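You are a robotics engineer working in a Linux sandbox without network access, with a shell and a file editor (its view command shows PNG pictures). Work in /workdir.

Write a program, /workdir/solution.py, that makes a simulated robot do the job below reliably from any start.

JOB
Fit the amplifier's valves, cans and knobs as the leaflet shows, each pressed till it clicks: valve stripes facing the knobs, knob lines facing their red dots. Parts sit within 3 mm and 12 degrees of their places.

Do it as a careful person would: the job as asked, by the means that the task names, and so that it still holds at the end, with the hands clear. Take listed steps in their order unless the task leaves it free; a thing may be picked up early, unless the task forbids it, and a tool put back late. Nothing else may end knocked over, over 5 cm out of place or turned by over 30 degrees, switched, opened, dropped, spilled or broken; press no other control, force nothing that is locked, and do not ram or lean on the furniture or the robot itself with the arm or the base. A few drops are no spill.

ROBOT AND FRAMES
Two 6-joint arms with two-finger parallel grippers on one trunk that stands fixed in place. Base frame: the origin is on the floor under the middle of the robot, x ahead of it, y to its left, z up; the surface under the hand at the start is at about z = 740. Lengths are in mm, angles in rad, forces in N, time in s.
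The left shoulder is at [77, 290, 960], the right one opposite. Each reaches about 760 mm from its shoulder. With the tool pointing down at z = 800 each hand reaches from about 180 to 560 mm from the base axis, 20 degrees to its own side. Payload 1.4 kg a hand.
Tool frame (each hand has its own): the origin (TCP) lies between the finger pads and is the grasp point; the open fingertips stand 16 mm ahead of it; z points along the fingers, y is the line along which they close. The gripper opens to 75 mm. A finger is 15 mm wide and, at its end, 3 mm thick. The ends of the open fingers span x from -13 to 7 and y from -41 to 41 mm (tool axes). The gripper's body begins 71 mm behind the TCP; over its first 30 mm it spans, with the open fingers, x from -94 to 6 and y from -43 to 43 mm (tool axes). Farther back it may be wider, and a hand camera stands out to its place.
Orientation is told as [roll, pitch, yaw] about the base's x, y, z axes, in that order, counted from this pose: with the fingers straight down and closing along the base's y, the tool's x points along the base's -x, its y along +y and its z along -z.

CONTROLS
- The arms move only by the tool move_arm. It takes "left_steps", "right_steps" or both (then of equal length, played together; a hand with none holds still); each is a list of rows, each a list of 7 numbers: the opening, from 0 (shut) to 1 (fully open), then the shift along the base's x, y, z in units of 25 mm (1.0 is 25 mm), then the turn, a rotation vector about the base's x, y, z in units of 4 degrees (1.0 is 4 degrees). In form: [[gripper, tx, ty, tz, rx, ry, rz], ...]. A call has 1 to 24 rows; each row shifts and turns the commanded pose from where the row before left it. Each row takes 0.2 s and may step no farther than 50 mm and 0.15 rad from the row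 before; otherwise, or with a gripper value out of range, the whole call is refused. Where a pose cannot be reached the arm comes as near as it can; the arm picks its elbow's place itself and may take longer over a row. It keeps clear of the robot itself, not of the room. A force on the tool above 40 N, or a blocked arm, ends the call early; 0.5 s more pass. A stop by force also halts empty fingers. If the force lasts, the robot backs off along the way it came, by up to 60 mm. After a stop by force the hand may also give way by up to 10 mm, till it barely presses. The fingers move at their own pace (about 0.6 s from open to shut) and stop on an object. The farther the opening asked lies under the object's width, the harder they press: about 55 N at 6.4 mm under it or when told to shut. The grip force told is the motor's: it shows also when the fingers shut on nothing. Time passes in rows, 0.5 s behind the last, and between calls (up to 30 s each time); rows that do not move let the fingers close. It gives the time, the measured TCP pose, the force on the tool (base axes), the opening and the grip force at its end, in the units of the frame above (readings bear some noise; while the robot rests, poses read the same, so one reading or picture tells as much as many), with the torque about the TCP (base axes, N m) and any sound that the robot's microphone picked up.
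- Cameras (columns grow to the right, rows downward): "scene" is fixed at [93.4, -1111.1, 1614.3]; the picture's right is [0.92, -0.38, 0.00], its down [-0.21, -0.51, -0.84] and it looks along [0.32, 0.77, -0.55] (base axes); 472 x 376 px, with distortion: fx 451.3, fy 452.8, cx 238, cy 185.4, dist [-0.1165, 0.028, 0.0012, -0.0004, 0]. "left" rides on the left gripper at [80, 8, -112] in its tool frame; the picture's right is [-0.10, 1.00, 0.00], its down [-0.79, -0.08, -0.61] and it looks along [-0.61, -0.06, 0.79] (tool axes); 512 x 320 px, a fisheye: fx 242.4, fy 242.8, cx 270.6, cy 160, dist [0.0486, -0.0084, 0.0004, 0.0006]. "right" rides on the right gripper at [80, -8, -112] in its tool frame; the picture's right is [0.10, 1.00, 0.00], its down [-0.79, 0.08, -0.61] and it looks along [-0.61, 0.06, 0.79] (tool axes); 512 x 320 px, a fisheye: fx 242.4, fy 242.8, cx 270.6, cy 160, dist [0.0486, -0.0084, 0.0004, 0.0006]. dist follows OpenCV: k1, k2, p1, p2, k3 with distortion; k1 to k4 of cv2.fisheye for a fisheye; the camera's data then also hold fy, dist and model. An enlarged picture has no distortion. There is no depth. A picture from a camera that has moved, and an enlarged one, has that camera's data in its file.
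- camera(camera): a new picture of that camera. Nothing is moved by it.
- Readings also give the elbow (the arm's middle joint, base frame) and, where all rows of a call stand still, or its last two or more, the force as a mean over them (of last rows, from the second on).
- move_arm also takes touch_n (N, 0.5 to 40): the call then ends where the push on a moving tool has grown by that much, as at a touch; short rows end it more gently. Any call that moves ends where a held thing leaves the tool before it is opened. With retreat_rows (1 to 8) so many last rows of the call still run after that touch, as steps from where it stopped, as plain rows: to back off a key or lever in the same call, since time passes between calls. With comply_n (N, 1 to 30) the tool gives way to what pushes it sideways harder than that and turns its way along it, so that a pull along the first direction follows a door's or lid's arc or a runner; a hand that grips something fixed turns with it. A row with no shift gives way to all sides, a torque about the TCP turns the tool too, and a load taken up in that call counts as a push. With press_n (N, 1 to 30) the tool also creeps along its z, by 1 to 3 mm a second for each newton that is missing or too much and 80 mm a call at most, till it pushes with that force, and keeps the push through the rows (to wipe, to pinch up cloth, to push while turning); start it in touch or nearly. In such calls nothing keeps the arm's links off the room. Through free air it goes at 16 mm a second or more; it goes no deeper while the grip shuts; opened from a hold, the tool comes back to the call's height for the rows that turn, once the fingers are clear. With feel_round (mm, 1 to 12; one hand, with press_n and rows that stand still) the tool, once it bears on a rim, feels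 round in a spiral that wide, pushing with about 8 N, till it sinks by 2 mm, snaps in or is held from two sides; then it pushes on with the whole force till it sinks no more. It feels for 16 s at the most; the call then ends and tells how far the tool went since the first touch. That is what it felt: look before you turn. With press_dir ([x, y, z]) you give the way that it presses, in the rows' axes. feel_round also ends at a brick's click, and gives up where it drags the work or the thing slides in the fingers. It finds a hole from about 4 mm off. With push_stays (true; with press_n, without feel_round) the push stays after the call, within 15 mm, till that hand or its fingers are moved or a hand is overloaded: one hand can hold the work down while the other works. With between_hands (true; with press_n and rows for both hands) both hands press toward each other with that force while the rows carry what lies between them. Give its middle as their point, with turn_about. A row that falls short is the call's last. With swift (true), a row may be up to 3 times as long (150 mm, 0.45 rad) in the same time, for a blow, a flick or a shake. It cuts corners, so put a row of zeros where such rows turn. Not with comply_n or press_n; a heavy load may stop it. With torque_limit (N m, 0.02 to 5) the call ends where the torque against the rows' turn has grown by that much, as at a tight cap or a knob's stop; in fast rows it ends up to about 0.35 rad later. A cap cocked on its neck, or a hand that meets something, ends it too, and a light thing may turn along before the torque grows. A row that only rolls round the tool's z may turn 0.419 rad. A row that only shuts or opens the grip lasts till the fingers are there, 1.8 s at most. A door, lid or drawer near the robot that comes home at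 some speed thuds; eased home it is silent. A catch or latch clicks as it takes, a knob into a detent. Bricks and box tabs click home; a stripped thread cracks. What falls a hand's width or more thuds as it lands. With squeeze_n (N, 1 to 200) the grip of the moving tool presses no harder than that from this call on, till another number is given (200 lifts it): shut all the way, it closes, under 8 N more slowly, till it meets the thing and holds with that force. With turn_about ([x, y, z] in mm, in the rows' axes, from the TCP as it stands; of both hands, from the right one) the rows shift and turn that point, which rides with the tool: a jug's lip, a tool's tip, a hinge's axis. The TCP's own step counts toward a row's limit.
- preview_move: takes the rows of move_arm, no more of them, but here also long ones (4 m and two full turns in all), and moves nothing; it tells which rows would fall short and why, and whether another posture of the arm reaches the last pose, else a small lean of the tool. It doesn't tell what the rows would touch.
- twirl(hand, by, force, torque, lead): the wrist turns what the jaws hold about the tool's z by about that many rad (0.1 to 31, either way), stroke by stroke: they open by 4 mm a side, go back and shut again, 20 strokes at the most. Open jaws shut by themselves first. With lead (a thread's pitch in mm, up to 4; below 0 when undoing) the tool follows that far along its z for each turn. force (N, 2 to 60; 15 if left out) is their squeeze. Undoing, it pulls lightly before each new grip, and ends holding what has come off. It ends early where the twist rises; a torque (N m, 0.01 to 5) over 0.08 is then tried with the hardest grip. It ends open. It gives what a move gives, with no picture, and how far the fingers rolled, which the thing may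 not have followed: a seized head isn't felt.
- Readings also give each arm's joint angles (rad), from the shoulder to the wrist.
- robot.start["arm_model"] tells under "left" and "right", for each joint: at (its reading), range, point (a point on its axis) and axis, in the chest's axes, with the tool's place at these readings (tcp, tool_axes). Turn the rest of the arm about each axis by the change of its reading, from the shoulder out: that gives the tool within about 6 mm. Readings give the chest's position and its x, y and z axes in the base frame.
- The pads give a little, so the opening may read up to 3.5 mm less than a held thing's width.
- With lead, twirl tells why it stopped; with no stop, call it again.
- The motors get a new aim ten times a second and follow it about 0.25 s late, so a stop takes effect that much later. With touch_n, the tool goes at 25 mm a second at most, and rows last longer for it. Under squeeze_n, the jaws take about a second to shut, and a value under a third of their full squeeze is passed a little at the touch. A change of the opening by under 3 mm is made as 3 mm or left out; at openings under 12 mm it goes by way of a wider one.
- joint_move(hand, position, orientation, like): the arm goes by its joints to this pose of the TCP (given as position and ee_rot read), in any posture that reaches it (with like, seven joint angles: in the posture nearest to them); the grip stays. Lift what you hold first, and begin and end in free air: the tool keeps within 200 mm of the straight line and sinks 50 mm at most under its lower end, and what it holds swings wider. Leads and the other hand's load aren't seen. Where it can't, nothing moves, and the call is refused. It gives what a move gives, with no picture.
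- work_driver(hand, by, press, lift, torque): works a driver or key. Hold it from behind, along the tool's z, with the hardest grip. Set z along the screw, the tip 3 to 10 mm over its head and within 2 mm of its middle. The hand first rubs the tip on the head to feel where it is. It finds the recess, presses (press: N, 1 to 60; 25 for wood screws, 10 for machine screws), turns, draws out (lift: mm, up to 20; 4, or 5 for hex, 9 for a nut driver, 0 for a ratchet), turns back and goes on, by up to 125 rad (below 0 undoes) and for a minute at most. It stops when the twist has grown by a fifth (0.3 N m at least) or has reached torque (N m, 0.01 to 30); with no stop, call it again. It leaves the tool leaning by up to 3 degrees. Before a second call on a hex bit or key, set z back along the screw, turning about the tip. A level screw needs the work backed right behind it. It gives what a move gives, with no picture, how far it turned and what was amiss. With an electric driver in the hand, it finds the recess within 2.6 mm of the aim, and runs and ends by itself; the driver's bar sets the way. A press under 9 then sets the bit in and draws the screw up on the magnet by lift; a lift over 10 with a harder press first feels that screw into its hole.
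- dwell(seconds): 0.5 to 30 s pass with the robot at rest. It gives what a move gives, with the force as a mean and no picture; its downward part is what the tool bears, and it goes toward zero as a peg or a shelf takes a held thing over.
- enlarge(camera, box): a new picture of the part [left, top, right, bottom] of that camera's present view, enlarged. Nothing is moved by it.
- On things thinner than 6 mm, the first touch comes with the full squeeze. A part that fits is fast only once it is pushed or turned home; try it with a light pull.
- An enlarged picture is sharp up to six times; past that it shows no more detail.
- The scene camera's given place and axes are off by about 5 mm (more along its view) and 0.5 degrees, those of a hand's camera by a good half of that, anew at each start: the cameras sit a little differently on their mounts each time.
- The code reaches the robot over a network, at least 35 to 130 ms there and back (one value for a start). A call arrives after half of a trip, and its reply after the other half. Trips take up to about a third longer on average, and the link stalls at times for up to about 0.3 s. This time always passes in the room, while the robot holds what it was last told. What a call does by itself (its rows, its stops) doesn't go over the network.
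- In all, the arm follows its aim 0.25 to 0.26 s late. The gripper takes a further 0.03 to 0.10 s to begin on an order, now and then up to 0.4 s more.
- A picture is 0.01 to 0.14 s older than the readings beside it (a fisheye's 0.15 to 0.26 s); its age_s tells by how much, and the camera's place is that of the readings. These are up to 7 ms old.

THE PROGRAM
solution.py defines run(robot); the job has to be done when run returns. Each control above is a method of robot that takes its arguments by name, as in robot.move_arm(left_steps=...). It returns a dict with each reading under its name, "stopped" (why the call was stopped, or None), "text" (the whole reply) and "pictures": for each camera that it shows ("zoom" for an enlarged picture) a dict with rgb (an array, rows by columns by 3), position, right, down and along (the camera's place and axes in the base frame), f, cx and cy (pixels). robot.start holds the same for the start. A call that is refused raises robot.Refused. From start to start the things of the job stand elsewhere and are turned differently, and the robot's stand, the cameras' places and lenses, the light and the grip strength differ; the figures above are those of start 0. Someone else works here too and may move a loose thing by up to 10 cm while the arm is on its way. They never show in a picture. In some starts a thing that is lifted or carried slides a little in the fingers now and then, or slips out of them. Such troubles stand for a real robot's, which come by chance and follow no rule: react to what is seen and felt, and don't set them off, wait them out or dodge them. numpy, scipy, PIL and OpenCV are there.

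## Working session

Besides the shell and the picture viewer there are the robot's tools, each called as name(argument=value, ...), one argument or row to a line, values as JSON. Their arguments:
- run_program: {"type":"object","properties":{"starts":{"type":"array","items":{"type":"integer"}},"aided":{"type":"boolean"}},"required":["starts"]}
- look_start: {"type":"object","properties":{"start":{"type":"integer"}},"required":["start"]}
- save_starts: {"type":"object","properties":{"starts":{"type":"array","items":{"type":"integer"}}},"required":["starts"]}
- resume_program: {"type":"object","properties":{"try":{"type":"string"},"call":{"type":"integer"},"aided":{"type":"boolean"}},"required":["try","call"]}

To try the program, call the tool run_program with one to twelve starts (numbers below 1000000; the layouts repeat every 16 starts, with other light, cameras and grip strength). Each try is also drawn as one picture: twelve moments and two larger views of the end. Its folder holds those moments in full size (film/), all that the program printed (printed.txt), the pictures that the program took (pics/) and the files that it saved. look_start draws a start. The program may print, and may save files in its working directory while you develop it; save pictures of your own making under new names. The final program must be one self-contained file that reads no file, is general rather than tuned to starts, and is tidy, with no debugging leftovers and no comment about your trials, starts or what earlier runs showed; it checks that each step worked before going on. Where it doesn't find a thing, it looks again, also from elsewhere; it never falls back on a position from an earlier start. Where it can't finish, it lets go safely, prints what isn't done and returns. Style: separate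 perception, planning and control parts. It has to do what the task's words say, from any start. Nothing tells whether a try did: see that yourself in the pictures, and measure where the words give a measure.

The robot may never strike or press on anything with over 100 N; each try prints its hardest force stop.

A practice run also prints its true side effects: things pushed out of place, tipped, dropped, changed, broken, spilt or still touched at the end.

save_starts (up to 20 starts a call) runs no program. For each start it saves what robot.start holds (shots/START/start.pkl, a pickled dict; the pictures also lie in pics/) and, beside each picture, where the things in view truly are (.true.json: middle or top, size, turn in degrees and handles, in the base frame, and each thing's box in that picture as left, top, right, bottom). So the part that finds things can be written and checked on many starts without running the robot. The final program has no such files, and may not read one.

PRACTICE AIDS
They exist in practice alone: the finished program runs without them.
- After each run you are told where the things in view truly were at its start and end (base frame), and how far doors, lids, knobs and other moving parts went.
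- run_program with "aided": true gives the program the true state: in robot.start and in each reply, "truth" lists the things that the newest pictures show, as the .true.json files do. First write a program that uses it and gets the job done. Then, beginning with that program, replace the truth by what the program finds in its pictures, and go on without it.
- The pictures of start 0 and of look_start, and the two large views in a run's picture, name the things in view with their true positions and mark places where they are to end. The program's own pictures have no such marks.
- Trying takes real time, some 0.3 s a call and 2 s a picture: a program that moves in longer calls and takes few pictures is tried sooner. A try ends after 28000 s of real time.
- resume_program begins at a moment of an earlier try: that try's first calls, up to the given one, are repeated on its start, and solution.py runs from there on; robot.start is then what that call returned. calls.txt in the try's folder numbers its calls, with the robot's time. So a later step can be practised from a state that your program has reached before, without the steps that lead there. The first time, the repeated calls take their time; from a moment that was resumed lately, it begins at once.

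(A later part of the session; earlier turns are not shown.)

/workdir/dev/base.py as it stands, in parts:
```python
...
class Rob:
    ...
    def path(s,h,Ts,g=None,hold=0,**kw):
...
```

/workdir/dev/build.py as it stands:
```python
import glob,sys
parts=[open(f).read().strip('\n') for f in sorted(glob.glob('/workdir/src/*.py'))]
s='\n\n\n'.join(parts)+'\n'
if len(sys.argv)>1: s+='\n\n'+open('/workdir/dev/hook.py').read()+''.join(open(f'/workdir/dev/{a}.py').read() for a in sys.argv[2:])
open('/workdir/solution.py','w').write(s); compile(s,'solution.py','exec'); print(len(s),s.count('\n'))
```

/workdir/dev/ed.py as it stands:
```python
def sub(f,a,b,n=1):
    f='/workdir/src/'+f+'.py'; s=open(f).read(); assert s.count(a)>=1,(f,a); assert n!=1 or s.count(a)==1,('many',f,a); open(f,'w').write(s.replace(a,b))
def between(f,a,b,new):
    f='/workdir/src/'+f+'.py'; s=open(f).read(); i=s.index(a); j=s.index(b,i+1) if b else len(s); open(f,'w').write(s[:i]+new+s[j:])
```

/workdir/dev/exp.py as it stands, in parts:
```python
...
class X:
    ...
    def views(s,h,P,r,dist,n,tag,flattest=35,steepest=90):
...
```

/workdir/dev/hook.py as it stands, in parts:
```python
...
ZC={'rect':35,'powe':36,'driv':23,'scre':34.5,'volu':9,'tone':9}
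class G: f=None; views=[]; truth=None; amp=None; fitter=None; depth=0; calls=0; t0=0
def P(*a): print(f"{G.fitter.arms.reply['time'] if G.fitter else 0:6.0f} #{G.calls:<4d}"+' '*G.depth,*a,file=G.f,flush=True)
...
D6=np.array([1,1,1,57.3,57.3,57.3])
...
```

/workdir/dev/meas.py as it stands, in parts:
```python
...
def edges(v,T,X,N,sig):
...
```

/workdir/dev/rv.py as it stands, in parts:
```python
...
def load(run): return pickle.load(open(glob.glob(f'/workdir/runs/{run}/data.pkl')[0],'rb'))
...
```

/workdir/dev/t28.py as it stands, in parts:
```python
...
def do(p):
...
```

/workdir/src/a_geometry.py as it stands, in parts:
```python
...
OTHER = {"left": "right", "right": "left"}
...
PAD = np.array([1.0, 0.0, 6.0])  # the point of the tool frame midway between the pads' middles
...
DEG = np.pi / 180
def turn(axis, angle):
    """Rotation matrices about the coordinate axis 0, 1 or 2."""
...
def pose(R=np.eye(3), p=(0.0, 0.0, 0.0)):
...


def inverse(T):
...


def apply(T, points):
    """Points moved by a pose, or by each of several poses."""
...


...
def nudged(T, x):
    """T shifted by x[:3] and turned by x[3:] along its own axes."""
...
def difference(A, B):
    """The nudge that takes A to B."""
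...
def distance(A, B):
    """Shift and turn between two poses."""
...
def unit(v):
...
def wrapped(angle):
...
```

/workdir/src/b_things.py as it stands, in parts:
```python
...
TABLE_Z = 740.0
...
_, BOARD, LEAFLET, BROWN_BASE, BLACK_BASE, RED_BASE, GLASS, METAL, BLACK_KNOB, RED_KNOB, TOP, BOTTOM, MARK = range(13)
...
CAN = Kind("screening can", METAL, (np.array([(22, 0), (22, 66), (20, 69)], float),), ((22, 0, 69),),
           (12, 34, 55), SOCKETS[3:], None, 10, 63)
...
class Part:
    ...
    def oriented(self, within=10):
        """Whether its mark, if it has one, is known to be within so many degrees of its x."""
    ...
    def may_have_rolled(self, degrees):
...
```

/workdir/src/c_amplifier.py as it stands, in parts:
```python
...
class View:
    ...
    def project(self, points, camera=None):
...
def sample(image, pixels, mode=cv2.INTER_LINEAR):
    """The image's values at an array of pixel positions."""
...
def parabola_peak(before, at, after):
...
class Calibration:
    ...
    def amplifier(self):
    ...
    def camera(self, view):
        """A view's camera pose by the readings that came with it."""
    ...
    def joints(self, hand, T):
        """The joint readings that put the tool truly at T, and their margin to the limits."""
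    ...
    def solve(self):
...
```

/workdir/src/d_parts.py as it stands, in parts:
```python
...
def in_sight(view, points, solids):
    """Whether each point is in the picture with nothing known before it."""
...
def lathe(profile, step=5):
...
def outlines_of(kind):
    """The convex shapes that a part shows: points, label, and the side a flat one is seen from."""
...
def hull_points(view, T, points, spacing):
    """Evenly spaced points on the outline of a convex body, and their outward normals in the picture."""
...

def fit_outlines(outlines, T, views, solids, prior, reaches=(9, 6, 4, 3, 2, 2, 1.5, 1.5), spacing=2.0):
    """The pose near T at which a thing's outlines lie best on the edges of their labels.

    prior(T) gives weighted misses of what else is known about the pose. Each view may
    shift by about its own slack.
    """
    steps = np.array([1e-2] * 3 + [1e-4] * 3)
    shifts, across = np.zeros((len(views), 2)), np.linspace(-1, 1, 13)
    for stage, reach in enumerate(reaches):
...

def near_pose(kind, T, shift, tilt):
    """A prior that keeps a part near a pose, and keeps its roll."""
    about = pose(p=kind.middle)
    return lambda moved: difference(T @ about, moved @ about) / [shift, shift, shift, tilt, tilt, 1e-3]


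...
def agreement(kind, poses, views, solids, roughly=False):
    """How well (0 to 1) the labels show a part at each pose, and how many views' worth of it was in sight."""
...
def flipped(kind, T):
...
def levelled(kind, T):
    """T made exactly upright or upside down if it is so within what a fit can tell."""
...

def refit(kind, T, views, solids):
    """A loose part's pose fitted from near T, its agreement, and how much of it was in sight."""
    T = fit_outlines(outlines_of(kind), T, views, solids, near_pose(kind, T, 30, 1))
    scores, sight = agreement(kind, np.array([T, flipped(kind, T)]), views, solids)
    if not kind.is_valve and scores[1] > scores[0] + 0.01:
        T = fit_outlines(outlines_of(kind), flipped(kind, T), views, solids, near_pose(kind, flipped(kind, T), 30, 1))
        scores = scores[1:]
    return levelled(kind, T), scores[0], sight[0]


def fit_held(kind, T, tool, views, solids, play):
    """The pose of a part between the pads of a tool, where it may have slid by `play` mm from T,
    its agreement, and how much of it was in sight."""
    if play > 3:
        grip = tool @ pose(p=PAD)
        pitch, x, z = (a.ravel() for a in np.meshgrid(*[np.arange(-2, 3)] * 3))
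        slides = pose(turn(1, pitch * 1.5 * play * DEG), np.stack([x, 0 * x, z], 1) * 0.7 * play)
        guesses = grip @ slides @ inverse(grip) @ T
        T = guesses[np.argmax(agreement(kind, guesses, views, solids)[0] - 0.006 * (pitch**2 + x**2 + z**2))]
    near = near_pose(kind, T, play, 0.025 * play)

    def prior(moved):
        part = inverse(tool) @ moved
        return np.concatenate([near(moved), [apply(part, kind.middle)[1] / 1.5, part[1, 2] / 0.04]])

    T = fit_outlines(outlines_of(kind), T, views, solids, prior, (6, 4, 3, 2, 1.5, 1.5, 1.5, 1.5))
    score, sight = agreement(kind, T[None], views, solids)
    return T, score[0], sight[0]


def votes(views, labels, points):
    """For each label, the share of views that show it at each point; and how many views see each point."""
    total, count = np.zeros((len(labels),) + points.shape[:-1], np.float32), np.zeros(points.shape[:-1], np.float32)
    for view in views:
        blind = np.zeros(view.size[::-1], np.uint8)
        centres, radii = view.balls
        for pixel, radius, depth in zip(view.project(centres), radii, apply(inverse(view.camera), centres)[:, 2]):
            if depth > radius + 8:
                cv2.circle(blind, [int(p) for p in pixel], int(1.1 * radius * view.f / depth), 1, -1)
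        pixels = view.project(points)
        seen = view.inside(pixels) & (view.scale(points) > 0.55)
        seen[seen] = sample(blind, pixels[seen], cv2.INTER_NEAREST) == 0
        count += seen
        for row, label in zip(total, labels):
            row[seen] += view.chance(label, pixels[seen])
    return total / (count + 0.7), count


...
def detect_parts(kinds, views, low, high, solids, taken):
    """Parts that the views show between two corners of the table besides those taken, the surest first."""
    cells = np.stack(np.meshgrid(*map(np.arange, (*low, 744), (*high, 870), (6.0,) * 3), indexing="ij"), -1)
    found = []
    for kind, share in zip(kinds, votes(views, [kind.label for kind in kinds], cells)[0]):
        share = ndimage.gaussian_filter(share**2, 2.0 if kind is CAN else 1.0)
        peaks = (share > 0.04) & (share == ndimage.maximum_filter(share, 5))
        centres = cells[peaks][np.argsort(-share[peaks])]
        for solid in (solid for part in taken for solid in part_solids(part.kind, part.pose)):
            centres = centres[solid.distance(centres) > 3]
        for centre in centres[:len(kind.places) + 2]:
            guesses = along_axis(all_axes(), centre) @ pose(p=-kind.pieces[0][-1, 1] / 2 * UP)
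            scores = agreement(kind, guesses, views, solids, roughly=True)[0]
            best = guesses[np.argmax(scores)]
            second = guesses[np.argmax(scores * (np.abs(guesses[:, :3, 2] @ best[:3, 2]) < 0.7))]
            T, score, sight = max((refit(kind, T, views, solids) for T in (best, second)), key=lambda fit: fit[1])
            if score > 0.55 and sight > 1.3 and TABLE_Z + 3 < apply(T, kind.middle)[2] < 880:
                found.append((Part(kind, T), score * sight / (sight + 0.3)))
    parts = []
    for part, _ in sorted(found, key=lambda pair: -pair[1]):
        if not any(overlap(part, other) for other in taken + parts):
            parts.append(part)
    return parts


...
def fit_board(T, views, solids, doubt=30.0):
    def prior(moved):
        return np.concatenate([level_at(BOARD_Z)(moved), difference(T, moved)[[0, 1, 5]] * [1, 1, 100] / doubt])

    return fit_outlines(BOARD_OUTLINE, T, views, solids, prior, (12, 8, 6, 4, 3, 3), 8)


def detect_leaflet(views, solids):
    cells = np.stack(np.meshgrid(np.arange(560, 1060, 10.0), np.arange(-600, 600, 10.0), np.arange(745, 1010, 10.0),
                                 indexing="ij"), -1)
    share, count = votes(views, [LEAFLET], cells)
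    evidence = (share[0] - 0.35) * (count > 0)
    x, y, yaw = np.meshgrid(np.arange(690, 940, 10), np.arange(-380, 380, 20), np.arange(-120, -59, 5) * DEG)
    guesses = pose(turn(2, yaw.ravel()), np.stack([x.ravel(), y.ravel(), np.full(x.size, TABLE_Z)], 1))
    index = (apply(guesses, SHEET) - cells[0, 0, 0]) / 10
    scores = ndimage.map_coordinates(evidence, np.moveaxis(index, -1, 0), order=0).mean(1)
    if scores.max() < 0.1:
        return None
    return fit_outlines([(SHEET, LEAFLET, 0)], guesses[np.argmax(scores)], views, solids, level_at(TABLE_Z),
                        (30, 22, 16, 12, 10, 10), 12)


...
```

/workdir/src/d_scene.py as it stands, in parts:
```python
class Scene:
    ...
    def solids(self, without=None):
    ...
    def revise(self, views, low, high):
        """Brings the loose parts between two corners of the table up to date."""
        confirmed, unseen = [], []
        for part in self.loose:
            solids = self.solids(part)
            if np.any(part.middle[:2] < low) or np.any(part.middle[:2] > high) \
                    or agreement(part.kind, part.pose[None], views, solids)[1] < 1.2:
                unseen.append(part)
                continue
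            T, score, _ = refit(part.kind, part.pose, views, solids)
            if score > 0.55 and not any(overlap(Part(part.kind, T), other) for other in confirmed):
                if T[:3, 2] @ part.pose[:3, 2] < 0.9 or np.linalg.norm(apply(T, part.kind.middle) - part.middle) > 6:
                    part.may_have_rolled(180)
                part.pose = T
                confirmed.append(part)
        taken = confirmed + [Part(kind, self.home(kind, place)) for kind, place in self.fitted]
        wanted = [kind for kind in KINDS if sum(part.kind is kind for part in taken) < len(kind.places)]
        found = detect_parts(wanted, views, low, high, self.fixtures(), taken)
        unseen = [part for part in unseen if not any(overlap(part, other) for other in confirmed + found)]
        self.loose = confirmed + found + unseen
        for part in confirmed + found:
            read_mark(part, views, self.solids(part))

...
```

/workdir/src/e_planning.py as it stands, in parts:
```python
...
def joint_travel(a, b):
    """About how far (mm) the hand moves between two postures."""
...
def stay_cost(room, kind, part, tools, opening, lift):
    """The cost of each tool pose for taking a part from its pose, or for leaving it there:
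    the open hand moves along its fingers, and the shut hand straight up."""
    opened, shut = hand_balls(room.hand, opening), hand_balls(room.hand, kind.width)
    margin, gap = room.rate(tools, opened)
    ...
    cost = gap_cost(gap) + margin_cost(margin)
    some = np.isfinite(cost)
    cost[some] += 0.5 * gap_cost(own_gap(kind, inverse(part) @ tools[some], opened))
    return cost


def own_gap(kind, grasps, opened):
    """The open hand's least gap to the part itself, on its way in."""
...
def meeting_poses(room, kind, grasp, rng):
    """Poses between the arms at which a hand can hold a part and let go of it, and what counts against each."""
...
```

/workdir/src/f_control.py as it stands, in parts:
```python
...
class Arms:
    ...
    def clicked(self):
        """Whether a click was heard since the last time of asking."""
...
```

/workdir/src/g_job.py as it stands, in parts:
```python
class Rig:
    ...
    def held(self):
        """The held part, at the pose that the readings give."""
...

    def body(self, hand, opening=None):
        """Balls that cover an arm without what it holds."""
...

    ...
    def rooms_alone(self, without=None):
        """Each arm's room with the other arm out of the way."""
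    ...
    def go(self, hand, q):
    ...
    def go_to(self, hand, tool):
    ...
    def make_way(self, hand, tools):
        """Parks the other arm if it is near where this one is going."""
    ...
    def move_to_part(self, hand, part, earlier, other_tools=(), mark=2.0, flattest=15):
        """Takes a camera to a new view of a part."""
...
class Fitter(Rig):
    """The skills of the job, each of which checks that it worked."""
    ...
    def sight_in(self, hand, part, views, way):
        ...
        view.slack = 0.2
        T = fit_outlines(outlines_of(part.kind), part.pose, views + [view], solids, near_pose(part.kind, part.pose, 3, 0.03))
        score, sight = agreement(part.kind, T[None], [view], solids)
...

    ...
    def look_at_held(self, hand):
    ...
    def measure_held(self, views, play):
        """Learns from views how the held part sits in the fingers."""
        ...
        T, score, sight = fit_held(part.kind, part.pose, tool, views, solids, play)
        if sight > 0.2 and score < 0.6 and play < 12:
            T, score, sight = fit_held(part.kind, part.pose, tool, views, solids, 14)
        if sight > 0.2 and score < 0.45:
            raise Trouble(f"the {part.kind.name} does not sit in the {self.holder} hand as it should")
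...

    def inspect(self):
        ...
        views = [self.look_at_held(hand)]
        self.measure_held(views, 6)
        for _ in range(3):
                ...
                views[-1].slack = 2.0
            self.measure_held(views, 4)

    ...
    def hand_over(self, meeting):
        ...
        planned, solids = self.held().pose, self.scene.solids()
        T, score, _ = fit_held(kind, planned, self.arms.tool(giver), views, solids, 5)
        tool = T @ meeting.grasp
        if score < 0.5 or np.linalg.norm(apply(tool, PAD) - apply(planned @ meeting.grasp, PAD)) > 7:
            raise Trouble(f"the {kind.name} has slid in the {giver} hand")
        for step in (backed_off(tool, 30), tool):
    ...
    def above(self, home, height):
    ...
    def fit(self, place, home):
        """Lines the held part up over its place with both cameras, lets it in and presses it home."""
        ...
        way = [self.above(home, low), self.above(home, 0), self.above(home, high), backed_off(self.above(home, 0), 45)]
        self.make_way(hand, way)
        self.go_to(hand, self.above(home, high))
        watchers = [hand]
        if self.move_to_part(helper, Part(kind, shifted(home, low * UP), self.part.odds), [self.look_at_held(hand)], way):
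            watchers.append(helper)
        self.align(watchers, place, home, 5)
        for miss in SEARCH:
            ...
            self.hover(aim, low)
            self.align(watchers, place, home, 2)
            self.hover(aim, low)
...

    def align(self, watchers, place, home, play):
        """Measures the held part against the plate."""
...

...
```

```bash
cd /workdir; cat > dev/edges.py <<'E'

def e_rims(kind):
    if kind.is_valve: return ((15,kind.pieces[0][-1,1],1),(15,0,-1))
    if kind is CAN: return ((20,69,1),(8.5,69,1),(22,0,-1))
    r=kind.width/2; return ((r-.5,17.7,1),(r,0,-1),(4.5,0,-1))
def e_blur(v,sigma):
    key=round(2*np.log2(sigma/.8)); b=getattr(v,'blurs',{})
    if key not in b: v.blurs=b={key:cv2.GaussianBlur(np.log(v.rgb+np.float32(12)),(0,0),.8*2**(key/2))}
    return b[key]
def contour(kind,T,view,spacing=2.0):
    eye=apply(inverse(T),view.camera[:3,3]); lines=[hull_points(view,T,lathe(p),spacing) for p in kind.pieces]; trust=[np.ones(len(p)) for p,_ in lines]
    if kind.is_valve:
        base=kind.pieces[0][-1,1]; facing=lines[0][0][:,:2]@unit(eye[:2])
        trust[0][(lines[0][0][:,2]>base-.5)&(facing<0)]=.3; trust[0][(lines[0][0][:,2]<.5)&(facing>0)&(eye[2]<0)]=0; trust[1]=.6*(lines[1][0][:,2]>base+5)
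    for radius,height,side in e_rims(kind):
        if (eye[2]-height)*side>.12*np.hypot(*eye[:2]):
            lines.append(hull_points(view,T,lathe([(radius,height)]),spacing)); near=lines[-1][0][:,:2]@unit(eye[:2])>.3*radius; trust.append(.7*(near|(radius<kind.width/2-4)))
    trust=np.concatenate(trust)
    return *(np.vstack(c)[trust>0] for c in zip(*lines)),trust[trust>0]
def edge_offsets(view,pixels,normals,scale,reach):
    step=max(reach*scale/4,.6); across=np.arange(-11,12)*step; beside=np.arange(-2,3)*scale*.45
    grid=pixels[:,None,None]+normals[:,None,None]*across[:,None,None]+(normals[:,::-1]*[-1,1])[:,None,None]*beside[:,None]
    profile=sample(e_blur(view,max(.8,.6*step)),grid).mean(2); slope=np.linalg.norm(profile[:,2:]-profile[:,:-2],axis=-1)
    before,at,after=slope[:,:-2],slope[:,1:-1],slope[:,2:]; peak=(at>=before)&(at>after); offset=(across[2:-2]+step*parabola_peak(before,at,after)*peak)/scale
    weight=peak*at**2/(at**2+.15**2)*np.exp(-.5*(offset/reach)**2); total=weight.sum(1)
    return (weight*offset).sum(1)/(total+1e-9),total/(total+.15),weight.max(1)
def fit_part(kind,T,views,solids,prior,reaches=(2,1.4,1,.7,.5,.4,.4),shifts=None,frames=None):
    """edge fit; each view may shift by its slack (mm). frames[v] maps T into view v's world. returns T, share, shifts, per-view share"""
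    steps=np.array([1e-2]*3+[1e-4]*3); shifts=np.zeros((len(views),2)) if shifts is None else shifts.copy(); frames=[np.eye(4)]*len(views) if frames is None else frames
    for stage,reach in enumerate(reaches):
        if stage in (0,len(reaches)-3):
            lines=[]
            for k,view in enumerate(views):
                W=frames[k]@T; points,normals,trust=contour(kind,W,view)
                if len(points):
                    seen=in_sight(view,apply(W,points),solids[k] if isinstance(solids,dict) else solids)
                    if seen.any(): lines.append((k,points[seen],normals[seen],trust[seen],trust[seen].sum()/trust.sum()))
        near=np.array([T]+[nudged(T,s) for s in np.diag(steps)]); misses=np.array([prior(m) for m in near]); J=(misses[1:]-misses[0]).T/steps
        slack=np.repeat([v.slack for v in views],2)**-2.; H=np.diag(np.r_[[1e-3]*3+[1,1,1e6],slack]); H[:6,:6]+=J.T@J; b=np.r_[-J.T@misses[0],-slack*shifts.ravel()]; found=count=0; per=np.zeros((len(views),2))
        for k,points,normals,trust,share in lines:
            view=views[k]; pixels=view.project(apply(frames[k]@near,points)); scale=view.scale(apply(frames[k]@T,kind.middle))
            offset,sure,match=edge_offsets(view,pixels[0]+shifts[k]*scale,normals,scale,reach)
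            J=np.zeros((len(points),len(b))); J[:,:5]=(np.sum((pixels[1:]-pixels[0])*normals,-1).T/steps/scale)[:,:5]; J[:,6+2*k:8+2*k]=normals
            w=sure*trust/(4*reach**2); H,b=H+J.T@(J*w[:,None]),b+J.T@(w*offset); found+=match@trust; count+=trust.sum(); per[k]=match@trust/trust.sum(),share
        x=np.linalg.solve(H,b); T=nudged(T,x[:6]); shifts=shifts+x[6:].reshape(-1,2)
    return T,found/max(count,20),shifts,per
E
cat > dev/oracle.py <<'E'

AMPS=pickle.load(open('/workdir/dev/amps.pkl','rb'))
def true_frame():
    A=min(AMPS.values(),key=lambda A:np.linalg.norm(A[:3]-G.amp[:3])); return G.fitter.calibration.amplifier@inverse(A if np.linalg.norm(A-G.amp)<3 else G.amp)
def true_of(kind,T):
    W=true_frame(); c=apply(T,(0,0,ZC[kind.name[:4]])); ts=[t for t in G.truth or [] if t['name']==kind.name]
    if not ts: return None
    t=min(ts,key=lambda t:np.linalg.norm(apply(W,np.array(t['centre'],float))-c)); return apply(W,np.array(t['centre'],float)),t['tilt']*DEG,t['yaw']*DEG+np.arctan2(W[1,0],W[0,0])
def oracle_fit(kind,T,tool,views,solids,play):
    tr=true_of(kind,T); zc=(0,0,ZC[kind.name[:4]])
    if tr is None or np.linalg.norm(tr[0]-apply(T,zc))>45: return T,0.,1.
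    c,tilt,yaw=tr; T0=T; s=1. if any(v.on_plate for v in views) and len(views)>1 else 2.
    def prior(M,k=1):
        p=inverse(tool)@M; return np.r_[(apply(M,zc)-c)/s*k,(np.arccos(np.clip(M[2,2],-1,1))-tilt)/.015*k if tilt>.03 else 0,M[:2,2]/.015*k*(tilt<=.03),near_pose(kind,T0,3,.08)(M),apply(p,kind.middle)[1]/1.5,p[1,2]/.04]
    T=nudged(T,least_squares(lambda x:prior(nudged(T0,x)),np.zeros(6),x_scale=[1,1,1,.02,.02,.02]).x); T1=T
    T,share,_,per=fit_part(kind,T,views,solids,lambda M:prior(M,2),(1.4,1,.7,.5,.4,.4))
    P('oracle',[v.index for v in views],'dead->truth',difference(T0@pose(p=zc),T1@pose(p=zc))[:5]*D6[:5],'->edges',difference(T1@pose(p=zc),T@pose(p=zc))[:5]*D6[:5],f'{share:.2f}')
    for v in views: G.views[v.index]['oracle']=T
    return T,.9,1.
fit_held=oracle_fit
_read_mark=read_mark
def read_mark(part,views,solids):
    _read_mark(part,views,solids); tr=true_of(part.kind,part.pose)
    if part.kind.facing and tr and tr[1]<.3 and np.linalg.norm(tr[0]-part.middle)<16:
        d=wrapped(tr[2]+part.kind.facing-np.arctan2(part.pose[1,0],part.pose[0,0]))
        if abs(d)>6*DEG and part.oriented(16): P('mark was off',round(d/DEG))
        part.pose=part.pose@pose(turn(2,d)); part.odds=np.eye(360)[0]; part.may_have_rolled(2)
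_inspect=Fitter.inspect
def inspect(s):
    _inspect(s); hand=s.holder
    for _ in range(1):
        odds=np.roll(np.exp(-np.abs(np.arange(360)-180)/10.),s.rng.integers(360)); parts,cost=meeting_poses(s.rooms_alone()[hand],s.part.kind,s.grasp,s.rng)
        if not len(parts): break
        q=s.calibration.joints(hand,parts@s.grasp)[0]; q=q[np.argmin(cost+joint_travel(s.arms.joints(hand),q)/300+s.rng.uniform(0,1,len(q)))]
        s.make_way(hand,[s.calibration.tool(hand,q)]); s.go(hand,q); views=[s.look_at_held(hand)]
        for _ in range(2):
            if s.move_to_part(OTHER[hand],s.held(),views,mark=0,flattest=-20): views.append(s.look_at_held(OTHER[hand])); views[-1].slack=2.
        s.measure_held(views,4)
Fitter.inspect=inspect
E
python - <<'E'
import sys; sys.path.insert(0,'dev')
from ed import *
sub('e_planning','own_gap(kind, inverse(part) @ tools[some], opened))\n    return cost','own_gap(kind, (inverse(part) @ tools)[some], opened))\n    return cost')
between('d_parts','def fit_outlines','def near_pose','''def visible_outlines(outlines, T, views, solids, spacing=2.0):
    """For each outline in each view: the view's index, the label, and the points in sight with their normals."""
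    lines = []
    for v, view in enumerate(views):
        eye = apply(inverse(T), view.camera[:3, 3])
        for cloud, label, side in outlines:
            if side == 0 or side * unit(eye - cloud.mean(0))[2] > 0.2:
                points, normals = hull_points(view, T, cloud, spacing)
                seen = in_sight(view, apply(T, points), solids)
                lines += [(v, label, points[seen], normals[seen])] * bool(seen.any())
    return lines


def fit_outlines(outlines, T, views, solids, prior, reaches=(9, 6, 4, 3, 2, 2, 1.5, 1.5), spacing=2.0):
    """The pose near T at which a thing's outlines lie best on the edges of their labels, and the share that do.

    prior(T) gives weighted misses of what else is known about the pose. Each view may
    shift by about its own slack.
    """
    steps = np.array([1e-2] * 3 + [1e-4] * 3)
    shifts, across = np.zeros((len(views), 2)), np.linspace(-1, 1, 13)
    for stage, reach in enumerate(reaches):
        if stage % 2 == 0:
            lines = visible_outlines(outlines, T, views, solids, spacing)
        near = np.array([T] + [nudged(T, step) for step in np.diag(steps)])
        misses = np.array([prior(moved) for moved in near])
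        J = (misses[1:] - misses[0]).T / steps
        slack = np.repeat([view.slack for view in views], 2) ** -2.0
        H = np.diag(np.concatenate([[1e-3] * 3 + [1] * 3, slack]))
        H[:6, :6] += J.T @ J
        b = np.concatenate([-J.T @ misses[0], -slack * shifts.ravel()])
        on_edge = [np.zeros(5)]
        for v, label, points, normals in lines:
            view, world = views[v], apply(near, points)
            scale, pixels = view.scale(world[0]), view.project(world)
            out = normals * scale[:, None]
            chance = view.chance(label, (pixels[0] + shifts[v] * scale[:, None])[:, None] + out[:, None] * reach * across[:, None])
            offset = (chance[:, 1:] + chance[:, :-1]).mean(1) * reach - reach
            on_edge.append(chance[:, :2].mean(1) * (1 - chance[:, -2:].mean(1)))
            weight = on_edge[-1] / (1 + (2 * offset / reach)**2) / (reach**2 / 9 + (1.2 / scale)**2)
            weight /= 2 if label in (TOP, BOTTOM) else 1
            J = np.zeros((len(points), len(b)))
            J[:, :6] = np.sum((pixels[1:] - pixels[0]) * normals, -1).T / steps / scale[:, None]
            J[:, 6 + 2 * v:8 + 2 * v] = normals
            H, b = H + J.T @ (J * weight[:, None]), b + J.T @ (weight * offset)
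        x = np.linalg.solve(H, b)
        T, shifts = nudged(T, x[:6]), shifts + x[6:].reshape(-1, 2)
    return T, np.concatenate(on_edge).mean()


''')
between('d_parts','def refit','def votes','''def refit(kind, T, views, solids):
    """A loose part's pose fitted from near T, and the share of its outlines that lie on edges."""
    for _ in range(3):
        start = T
        T, share = fit_outlines(outlines_of(kind), T, views, solids, near_pose(kind, T, 30, 1))
        if share > 0.7 or np.all(distance(start, T) < np.array([2, 0.05])):
            break
    if not kind.is_valve and np.diff(agreement(kind, np.array([T, flipped(kind, T)]), views, solids)[0]) > 0.01:
        T, share = fit_outlines(outlines_of(kind), flipped(kind, T), views, solids, near_pose(kind, flipped(kind, T), 30, 1))
    return levelled(kind, T), share


def fit_held(kind, T, tool, views, solids, play):
    """The pose of a part between the pads of a tool, where it is expected within `play` mm of T
    unless it has slid; its agreement, and how much of it was in sight."""
    def fitted(start, play, reaches):
        near = near_pose(kind, start, play, 0.025 * play)

        def prior(moved):
            part = inverse(tool) @ moved
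            return np.concatenate([near(moved), [apply(part, kind.middle)[1] / 1.5, part[1, 2] / 0.04]])

        return fit_outlines(outlines_of(kind), start, views, solids, prior, reaches)

    best, share = fitted(T, play, (4, 3, 2, 1.5, 1.5, 1.5))
    if share < 0.6:
        grip = tool @ pose(p=PAD)
        pitch, x, z = (a.ravel() for a in np.meshgrid(*[np.arange(-3, 4)] * 3))
        guesses = grip @ pose(turn(1, pitch * 12 * DEG), np.stack([x, 0 * x, z], 1) * 5.0) @ inverse(grip) @ T
        scores = agreement(kind, guesses, views, solids)[0] - 0.004 * (pitch**2 + x**2 + z**2)
        slid, slid_share = fitted(guesses[np.argmax(scores)], 6, (6, 4, 3, 2, 2, 1.5, 1.5, 1.5))
        best = slid if slid_share > share + 0.1 else best
    score, sight = agreement(kind, best[None], views, solids)
    return best, score[0], sight[0]


''')
between('d_parts','            T, score, sight = max((refit','    parts = []','''            T, share = max((refit(kind, T, views, solids) for T in (best, second)), key=lambda fit: fit[1])
            (score,), (sight,) = agreement(kind, T[None], views, solids)
            if score > 0.55 and sight > 1.3 and TABLE_Z + 3 < apply(T, kind.middle)[2] < 880:
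                found.append((Part(kind, T), (score + share) * sight / (sight + 0.3)))
''')
sub('d_parts','(12, 8, 6, 4, 3, 3), 8)','(12, 8, 6, 4, 3, 3), 8)[0]')
sub('d_parts','(30, 22, 16, 12, 10, 10), 12)','(30, 22, 16, 12, 10, 10), 12)[0]')
sub('d_scene','''            T, score, _ = refit(part.kind, part.pose, views, solids)
            if score > 0.55 and''','''            T, share = refit(part.kind, part.pose, views, solids)
            if share > 0.45 and''')
sub('g_job','near_pose(part.kind, part.pose, 3, 0.03))','near_pose(part.kind, part.pose, 3, 0.03))[0]')
sub('g_job','''        if sight > 0.2 and score < 0.6 and play < 12:
            T, score, sight = fit_held(part.kind, part.pose, tool, views, solids, 14)
''','')
sub('g_job','self.measure_held(views, 6)','self.measure_held(views, 1)')
sub('g_job','''            self.measure_held(views, 4)''','''            self.measure_held(views, 2)''')
sub('g_job','self.align(watchers, place, home, 5)','self.align(watchers, home, 3)')
sub('g_job','self.align(watchers, place, home, 2)','self.align(watchers, home, 1.5)')
sub('g_job','def align(self, watchers, place, home, play)','def align(self, watchers, home, play)')
sub('g_job','def body(self, hand, opening=None)','def body(self, hand)')
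sub('g_job','''views, solids, 5)
        tool = T @ meeting.grasp
        if score < 0.5 or np.linalg.norm(apply(tool, PAD) - apply(planned @ meeting.grasp, PAD)) > 7:
''','''views, solids, 3)
        tool = T @ meeting.grasp
        if score < 0.5 or np.linalg.norm(apply(tool, PAD) - apply(planned @ meeting.grasp, PAD)) > 7:
            self.grasp = inverse(T) @ self.arms.tool(giver)
''')
sub('g_job','''        self.make_way(hand, way)
        self.go_to(hand, self.above(home, high))''','''        self.make_way(hand, way)
        self.go_to(hand, self.above(home, high))
        self.arms.clicked()''')
E
cat dev/t28.py; tail -1 dev/net3.log
```

```text
import os; os.environ['OMP_NUM_THREADS']=os.environ['OPENBLAS_NUM_THREADS']='1'
from data import *
import glob
cv2.setNumThreads(1)
seg=Segmenter()
def vscale(v): return v.f/max(v.camera[2,3]-770,120)*max(-v.camera[2,2],.5)
def do(p):
    D,cal,V,F=load_fit(p); W=F['W']; H=F['H']; out=f"{D['S']} n={len(V)} tags={ {t:sum(v.tag==t for v in V) for t in ('amp','survey')} }"
    keep=[i for i in range(len(V)) if H[i]==H[-1]]; V=[V[i] for i in keep]; H=H[-1]; t=time.time()
    for v in V: v.labels=seg(v.rgb,vscale(v))
    t1=time.time(); sol=amplifier_solids(cal.amplifier); B=detect_boards(V,sol); t2=time.time(); Lf=detect_leaflet(V,sol); t3=time.time()
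    pz=lambda k,z:W@pose(turn(2,k[2]*DEG),(*k[1][:2],z)); tb=[pz(k,758) for k in H if 'board' in k[0]]; tl=[pz(k,740) for k in H if 'leaf' in k[0]][0]
    out+=f" used {len(V)} seg {t1-t:.1f} boards {t2-t1:.1f} "+' '.join(f"{min(np.linalg.norm(b[:3,3]-x[:3,3]) for x in tb):.1f}" for b in B)+f" leaf {t3-t2:.1f} "+(str(difference(tl,Lf)[[0,1,5]]*[1,1,57]) if Lf is not None else 'NONE')
    sol+=[board_solid(b) for b in B]; P=detect_parts(V,(200,-650),(900,650),sol); out+=f" parts {time.time()-t3:.1f}s\n   "
    true=[(KN[k[0]],F['fit'][k]['T']) for k in H if k in F['fit']]; used=set()
    for j,(k,T) in enumerate(true):
        c=[(np.linalg.norm(p.middle-apply(T,k.middle)),i) for i,(p,s) in enumerate(P) if p.kind is k]
        if not c or min(c)[0]>15: out+=f" {k.name[:2]}:MISS"; continue
        d,i=min(c); used.add(i); out+=f" {k.name[:2]}:{d:.1f}/{np.degrees(np.arccos(np.clip(P[i][0].pose[:3,2]@T[:3,2],-1,1))):.0f}/{P[i][1]:.2f}"
    out+=''.join(f" FALSE {p.kind.name[:2]}{p.middle.round()}{s:.2f}" for i,(p,s) in enumerate(P) if i not in used)
    print(out,flush=True)
if __name__=='__main__':
    from multiprocessing import Pool
    Pool(2).map(do,sorted(glob.glob(sys.argv[1])),1)
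12500 2109 [0.3307 0.015  0.008  0.0037]
```

```bash
cd /workdir; python dev/build.py log edges oracle
free -m
```

```text
186959 2965
               total        used        free      shared  buff/cache   available
Mem:            3984         729        2935          13         546        3254
Swap:              0           0           0
```

run_program(
  starts=[11,5,0,2],
  aided=true,
)

```text
start 11: the program ran to its end; ended at 345 s after 193 calls; force stops 0; side effects: amp rectifier is still touched; picture: runs/019_start11/film.png
truly, at the start (base frame, mm): valve amplifier middle [510.0, 17.0, 796.0], turned -4.0 degrees; rectifier valve middle [595.0, 186.0, 793.0], turned -55.0 degrees; power valve middle [595.0, 254.0, 794.0], turned -110.0 degrees; power valve middle [592.0, -308.0, 794.0], turned -40.0 degrees; driver valve middle [525.0, 254.0, 781.0], turned -75.0 degrees; driver valve middle [483.0, -397.0, 755.0], turned -3.0 degrees; screening can middle [525.0, 186.0, 792.0], turned -90.0 degrees; screening can middle [608.0, -219.0, 780.0], turned -84.0 degrees; tone knob middle [435.0, 169.0, 767.0], turned -70.0 degrees; volume knob middle [537.0, -217.0, 767.0], turned 83.0 degrees; tone knob middle [423.0, -321.0, 767.0], turned -23.0 degrees; valve board middle [525.0, 220.0, 749.0], turned -90.0 degrees; knob board middle [522.0, -274.0, 749.0], turned -90.0 degrees
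truly, at the end (base frame, mm): valve amplifier middle [510.0, 17.0, 796.0], turned -4.0 degrees; rectifier valve middle [515.0, 79.0, 831.0], turned -3.0 degrees; power valve middle [595.0, 254.0, 794.0], turned -110.0 degrees; power valve middle [592.0, -308.0, 794.0], turned -40.0 degrees; driver valve middle [525.0, 254.0, 781.0], turned -75.0 degrees; driver valve middle [483.0, -397.0, 755.0], turned -3.0 degrees; screening can middle [525.0, 186.0, 792.0], turned -90.0 degrees; screening can middle [608.0, -219.0, 780.0], turned -84.0 degrees; tone knob middle [435.0, 169.0, 767.0], turned -70.0 degrees; volume knob middle [537.0, -217.0, 767.0], turned 83.0 degrees; tone knob middle [423.0, -321.0, 767.0], turned -23.0 degrees; valve board middle [525.0, 220.0, 749.0], turned -90.0 degrees; knob board middle [522.0, -274.0, 749.0], turned -90.0 degrees; amplifier leaflet middle [801.0, -48.0, 873.0], turned -88.0 degrees
CRASH Refused: row 9 steps farther than a row can; nothing moved

start 5: the program ran to its end; ended at 498 s after 244 calls; force stops 0; side effects: amp power1 is still touched; picture: runs/019_start5/film.png
truly, at the start (base frame, mm): valve amplifier middle [496.0, 12.0, 796.0], turned 173.0 degrees; rectifier valve middle [564.0, 186.0, 793.0], turned -73.0 degrees; power valve middle [585.0, 251.0, 794.0], turned -128.0 degrees; power valve middle [356.0, -257.0, 755.0], turned -89.0 degrees; driver valve middle [519.0, 272.0, 781.0], turned -93.0 degrees; driver valve middle [545.0, -403.0, 755.0], turned -178.0 degrees; screening can middle [427.0, 228.0, 780.0], turned -103.0 degrees; screening can middle [525.0, -246.0, 792.0], turned -90.0 degrees; tone knob middle [445.0, 287.0, 767.0], turned -69.0 degrees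; volume knob middle [582.0, -255.0, 767.0], turned -96.0 degrees; tone knob middle [471.0, -402.0, 749.0], turned -96.0 degrees; valve board middle [508.0, 240.0, 749.0], turned -108.0 degrees; knob board middle [525.0, -280.0, 749.0], turned -90.0 degrees
truly, at the end (base frame, mm): valve amplifier middle [496.0, 12.0, 796.0], turned 173.0 degrees; rectifier valve middle [489.0, -49.0, 830.0], turned 173.0 degrees; power valve middle [604.0, 4.0, 832.0], turned 173.0 degrees; power valve middle [356.0, -257.0, 755.0], turned -89.0 degrees; driver valve middle [519.0, 272.0, 781.0], turned -93.0 degrees; driver valve middle [545.0, -403.0, 755.0], turned -178.0 degrees; screening can middle [422.0, 229.0, 780.0], turned 162.0 degrees; screening can middle [525.0, -246.0, 792.0], turned -90.0 degrees; tone knob middle [445.0, 287.0, 767.0], turned -69.0 degrees; volume knob middle [582.0, -255.0, 767.0], turned -96.0 degrees; tone knob middle [471.0, -402.0, 749.0], turned -96.0 degrees; amplifier leaflet middle [800.0, -137.0, 873.0], turned -94.0 degrees; knob board middle [525.0, -280.0, 749.0], turned -90.0 degrees; valve board middle [508.0, 240.0, 749.0], turned -108.0 degrees
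Trying again: a rectifier valve is not where it was.
Trying again: a rectifier valve is not where it was.
Trying again: a rectifier valve is not where it was.
Trying again: a rectifier valve is not where it was.
Trying again: a rectifier valve is not where it was.
Trying again: a rectifier valve is not where it was.
Trying again: a rectifier valve is not where it was.
Trying again: a power valve is not where it was.
Trying again: a power valve is not where it was.
CRASH Refused: row 10 steps farther than a row can; nothing moved

start 0: the program ran to its end; ended at 159 s after 73 calls; force stops 0; side effects: none; picture: runs/019_start0/film.png
truly, at the start (base frame, mm): valve amplifier middle [447.0, -80.0, 796.0], turned 176.0 degrees; rectifier valve middle [595.0, 136.0, 793.0], turned -55.0 degrees; power valve middle [597.0, 305.0, 755.0], turned 179.0 degrees; power valve middle [648.0, -414.0, 755.0], turned -47.0 degrees; driver valve middle [525.0, 204.0, 781.0], turned -75.0 degrees; driver valve middle [508.0, -346.0, 781.0], turned -128.0 degrees; screening can middle [463.0, 114.0, 780.0], turned 116.0 degrees; screening can middle [494.0, -260.0, 780.0], turned -43.0 degrees; tone knob middle [455.0, 170.0, 767.0], turned -50.0 degrees; volume knob middle [430.0, -319.0, 767.0], turned 99.0 degrees; tone knob middle [453.0, -375.0, 767.0], turned 175.0 degrees; valve board middle [525.0, 170.0, 749.0], turned -90.0 degrees; knob board middle [507.0, -312.0, 749.0], turned -88.0 degrees
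truly, at the end (base frame, mm): valve amplifier middle [447.0, -80.0, 796.0], turned 176.0 degrees; rectifier valve middle [595.0, 136.0, 793.0], turned -55.0 degrees; power valve middle [597.0, 305.0, 755.0], turned 179.0 degrees; power valve middle [648.0, -414.0, 755.0], turned -47.0 degrees; driver valve middle [525.0, 204.0, 781.0], turned -75.0 degrees; driver valve middle [508.0, -346.0, 781.0], turned -128.0 degrees; screening can middle [463.0, 114.0, 780.0], turned 116.0 degrees; screening can middle [494.0, -260.0, 780.0], turned -43.0 degrees; tone knob middle [455.0, 170.0, 767.0], turned -50.0 degrees; volume knob middle [430.0, -319.0, 767.0], turned 99.0 degrees; tone knob middle [453.0, -375.0, 767.0], turned 175.0 degrees; knob board middle [507.0, -312.0, 749.0], turned -88.0 degrees; valve board middle [525.0, 170.0, 749.0], turned -90.0 degrees
Stopping: the right arm: a row fell short.
Not fitted: rectifier valve, power valve, power valve, driver valve, driver valve, screening can, screening can, volume knob, tone knob, tone knob.

start 2: the program ran to its end; ended at 338 s after 132 calls; force stops 0; side effects: none; picture: runs/019_start2/film.png
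truly, at the start (base frame, mm): valve amplifier middle [441.0, 1.0, 796.0], turned -3.0 degrees; rectifier valve middle [660.0, 191.0, 759.0], turned 124.0 degrees; power valve middle [566.0, 256.0, 794.0], turned -121.0 degrees; power valve middle [696.0, -375.0, 755.0], turned -78.0 degrees; driver valve middle [497.0, 270.0, 781.0], turned -86.0 degrees; driver valve middle [503.0, -306.0, 781.0], turned -134.0 degrees; screening can middle [503.0, 193.0, 780.0], turned -105.0 degrees; screening can middle [688.0, -238.0, 762.0], turned 1.0 degrees; tone knob middle [426.0, 222.0, 767.0], turned -116.0 degrees; volume knob middle [558.0, -173.0, 749.0], turned 139.0 degrees; tone knob middle [345.0, -314.0, 749.0], turned -178.0 degrees; knob board middle [506.0, -273.0, 749.0], turned -94.0 degrees; valve board middle [491.0, 237.0, 749.0], turned -101.0 degrees
truly, at the end (base frame, mm): valve amplifier middle [441.0, 1.0, 796.0], turned -3.0 degrees; rectifier valve middle [660.0, 191.0, 759.0], turned 124.0 degrees; power valve middle [558.0, 203.0, 773.0], turned 171.0 degrees; power valve middle [696.0, -375.0, 755.0], turned -78.0 degrees; driver valve middle [497.0, 270.0, 781.0], turned -87.0 degrees; driver valve middle [503.0, -306.0, 781.0], turned -134.0 degrees; screening can middle [497.0, 195.0, 780.0], turned 168.0 degrees; screening can middle [688.0, -238.0, 762.0], turned 1.0 degrees; tone knob middle [426.0, 222.0, 767.0], turned -116.0 degrees; volume knob middle [558.0, -173.0, 749.0], turned 139.0 degrees; tone knob middle [345.0, -314.0, 749.0], turned -178.0 degrees; knob board middle [506.0, -273.0, 749.0], turned -94.0 degrees; valve board middle [491.0, 237.0, 749.0], turned -102.0 degrees
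Trying again: a rectifier valve is not where it was.
Trying again: a rectifier valve is not where it was.
Trying again: the left hand cannot get at a rectifier valve.
Trying again: the left hand cannot get at a rectifier valve.
Trying again: the left hand cannot get at a rectifier valve.
Trying again: the left hand cannot get at a rectifier valve.
Trying again: the left hand cannot get at a rectifier valve.
Trying again: the left hand cannot get at a rectifier valve.
Stopping: the left hand cannot get at a rectifier valve.
Not fitted: rectifier valve, power valve, power valve, driver valve, driver valve, screening can, screening can, volume knob, tone knob, tone knob.
```

```bash
cd /workdir; tail -1 dev/net3.log; for s in 11 0 2; do echo == $s; cut -c1-200 runs/019_start$s/out.txt | grep -v "^ *File\|^  *\^\|^    [a-z]" | head -32; done
```

```text
17000 2855 [0.3059 0.0141 0.0081 0.0035]
== 11
     0 #0    survey 
   156 #69    mark was off -13
   156 #69   survey: views 30 boards [array([ 522.7, -269.4]), array([523. , 225.6])] leaf None to[432 171 767] sc[523 190 794] to[ 424 -317  768] re[595 193 798] sc[ 607 -214  783] dr[ 485 -400  754]
   156 #69   pick_up 
   156 #69    examine rectifier valve left [595.2 192.7 797.8]
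   196 #76    examine: v[30, 31, 32] [594.  192.8 798.8] err[ 1.5  0.8 -1.2] tilt 0/0 roll -0 oriented True n=9
   202 #79    sight_in: v33 shift [ 1.  -2.   0.3] err[ 2.5 -1.3 -0.9] tilt 0/0 roll -0
   208 #82    grip: width 36.8
   210 #84     oracle [34] dead->truth [ 1.  -2.1  0.5  0.7  0.6] ->edges [-0.5 -1.1  0.3  0.   0.1] 0.68
   210 #84    inspect: oriented True 1.00
   230 #91    oracle [35, 36, 37] dead->truth [ 1.7 -0.2  0.8 -0.4 -0.3] ->edges [-0.1  0.   0.5 -0.3  0.1] 0.47
   230 #91    fit rectifier valve left z [ 5.5  4.4 -7.1] cost 1.5
   244 #97     oracle [39, 40] dead->truth [-1.   1.7 -0.3  0.5  0.5] ->edges [-0.3  0.5 -0.1  0.  -0.3] 0.51
   252 #104    hover: [ 0.1 -0.3  0.1  0.1  0.   0. ]
   252 #106    oracle [41, 42] dead->truth [ 0.5 -0.6 -1.  -0.1 -0. ] ->edges [-0.4  0.4 -0.1  0.2  0.1] 0.56
   264 #117    hover: [-0.4 -0.5 -0.7 -0.1  0.1  0. ]
   268 #119    let_in: False [-0.  -1.5 17.2 -0.4  0.2 -0.1]
   280 #130    hover: [-0.3 -0.7 -0.3 -0.3  0.1  0. ]
   280 #132    oracle [43, 44] dead->truth [-0.  -0.4  0.2  0.2 -0.1] ->edges [-0.2  0.4  0.2  0.1  0.1] 0.56
   291 #143    hover: [-0.3  0.5 -0.3 -0.1 -0.1  0.2]
   295 #145    let_in: False [ 1.7 -2.2 17.3 -0.3  0.3 -0.2]
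   306 #156    hover: [ 1.1  0.8 -1.9  0.1 -0.1 -0.1]
   306 #158    oracle [45, 46] dead->truth [ 0.   0.3 -0.  -1.5 -1.2] ->edges [-0.4  0.3  0.1  0.5 -0. ] 0.49
   318 #169    hover: [ 0.8 -0.4 -1.8 -0.1 -0.1 -0.2]
   322 #171    let_in: False [-2.2 -0.6 15.2 -0.6  0.4  0.1]
   330 #178    hover: [-0.3  0.2 -0.2 -0.2  0.1  0.1]
   330 #180    oracle [47, 48] dead->truth [ 1.1 -1.2  0.2  0.1 -0. ] ->edges [-0.2  0.6 -0.   0.3  0.2] 0.52
   334 #184    hover: [ 0.1 -0.1 -0.3 -0.1 -0.1 -0. ]
   338 #186    let_in: True [ 0.3  1.1  4.4 -0.1 -0.1  0.2]
   338 #187     >> move_arm left hand out of reach, approached as far as the arm can: row 5 (row 5: the arm would meet the other arm; short by 10.0 mm and 0.035 rad)
   341 #189    push: 20N z 1.1
   341 #190     >> move_arm left hand out of reach, approached as far as the arm can: row 3 (row 3: the arm would meet the other arm; short by 11.0 mm and 0.035 rad)
== 0
     0 #0    survey 
   153 #69    >> move_arm right hand out of reach, approached as far as the arm can: row 3 (row 3: the arm would meet the robot's body; short by 11.0 mm and 0.052 rad)
   156 #71   survey TROUBLE the right arm: a row fell short
   156 #71   recover 
   159 #73   cpu 8 views 29
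== 2
     0 #0    survey 
   160 #66   survey: views 29 boards [array([ 508.1, -275.2]), array([494.9, 238.2])] leaf None to[430 222 767] sc[508 193 781] dr[501 270 789] to[ 350 -314  749] re[661 184 760] po[ 694 -382  751] dr
   160 #66   pick_up 
   160 #66    examine rectifier valve left [660.8 184.4 759.8]
   194 #73    examine TROUBLE a rectifier valve is not where it was
   194 #73   pick_up TROUBLE a rectifier valve is not where it was
   194 #73   recover 
   196 #74   pick_up 
   196 #74    examine rectifier valve left [660.2 183.5 759.5]
   209 #80    examine TROUBLE a rectifier valve is not where it was
   209 #80   pick_up TROUBLE a rectifier valve is not where it was
   209 #80   recover 
   212 #81   pick_up 
   212 #81    examine rectifier valve left [659.2 183.3 759.8]
   230 #89    examine: v[35, 36, 37] [661.3 182.4 757.7] err[ 3.1 -2.7 -2. ] tilt 84/84 oriented False n=7
   230 #89   pick_up TROUBLE the left hand cannot get at a rectifier valve
   230 #89   recover 
   233 #90   pick_up 
   233 #90    examine rectifier valve left [661.3 182.4 757.7]
   251 #97    examine: v[38, 39, 40] [660.7 183.5 758.2] err[ 2.5 -1.7 -1.6] tilt 84/84 oriented False n=7
   251 #97   pick_up TROUBLE the left hand cannot get at a rectifier valve
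   251 #97   recover 
   254 #98   pick_up 
   254 #98    examine rectifier valve left [660.7 183.5 758.2]
   270 #105   examine: v[41, 42, 43] [660.3 182.8 758.8] err[ 2.1 -2.3 -0.9] tilt 84/84 oriented False n=7
   270 #105  pick_up TROUBLE the left hand cannot get at a rectifier valve
   270 #105  recover 
   273 #106  pick_up 
   273 #106   examine rectifier valve left [660.3 182.8 758.8]
   289 #113   examine: v[44, 45, 46] [661.4 182.8 757.1] err[ 3.3 -2.4 -2.8] tilt 82/84 oriented False n=7
   289 #113  pick_up TROUBLE the left hand cannot get at a rectifier valve
   289 #113  recover 
```

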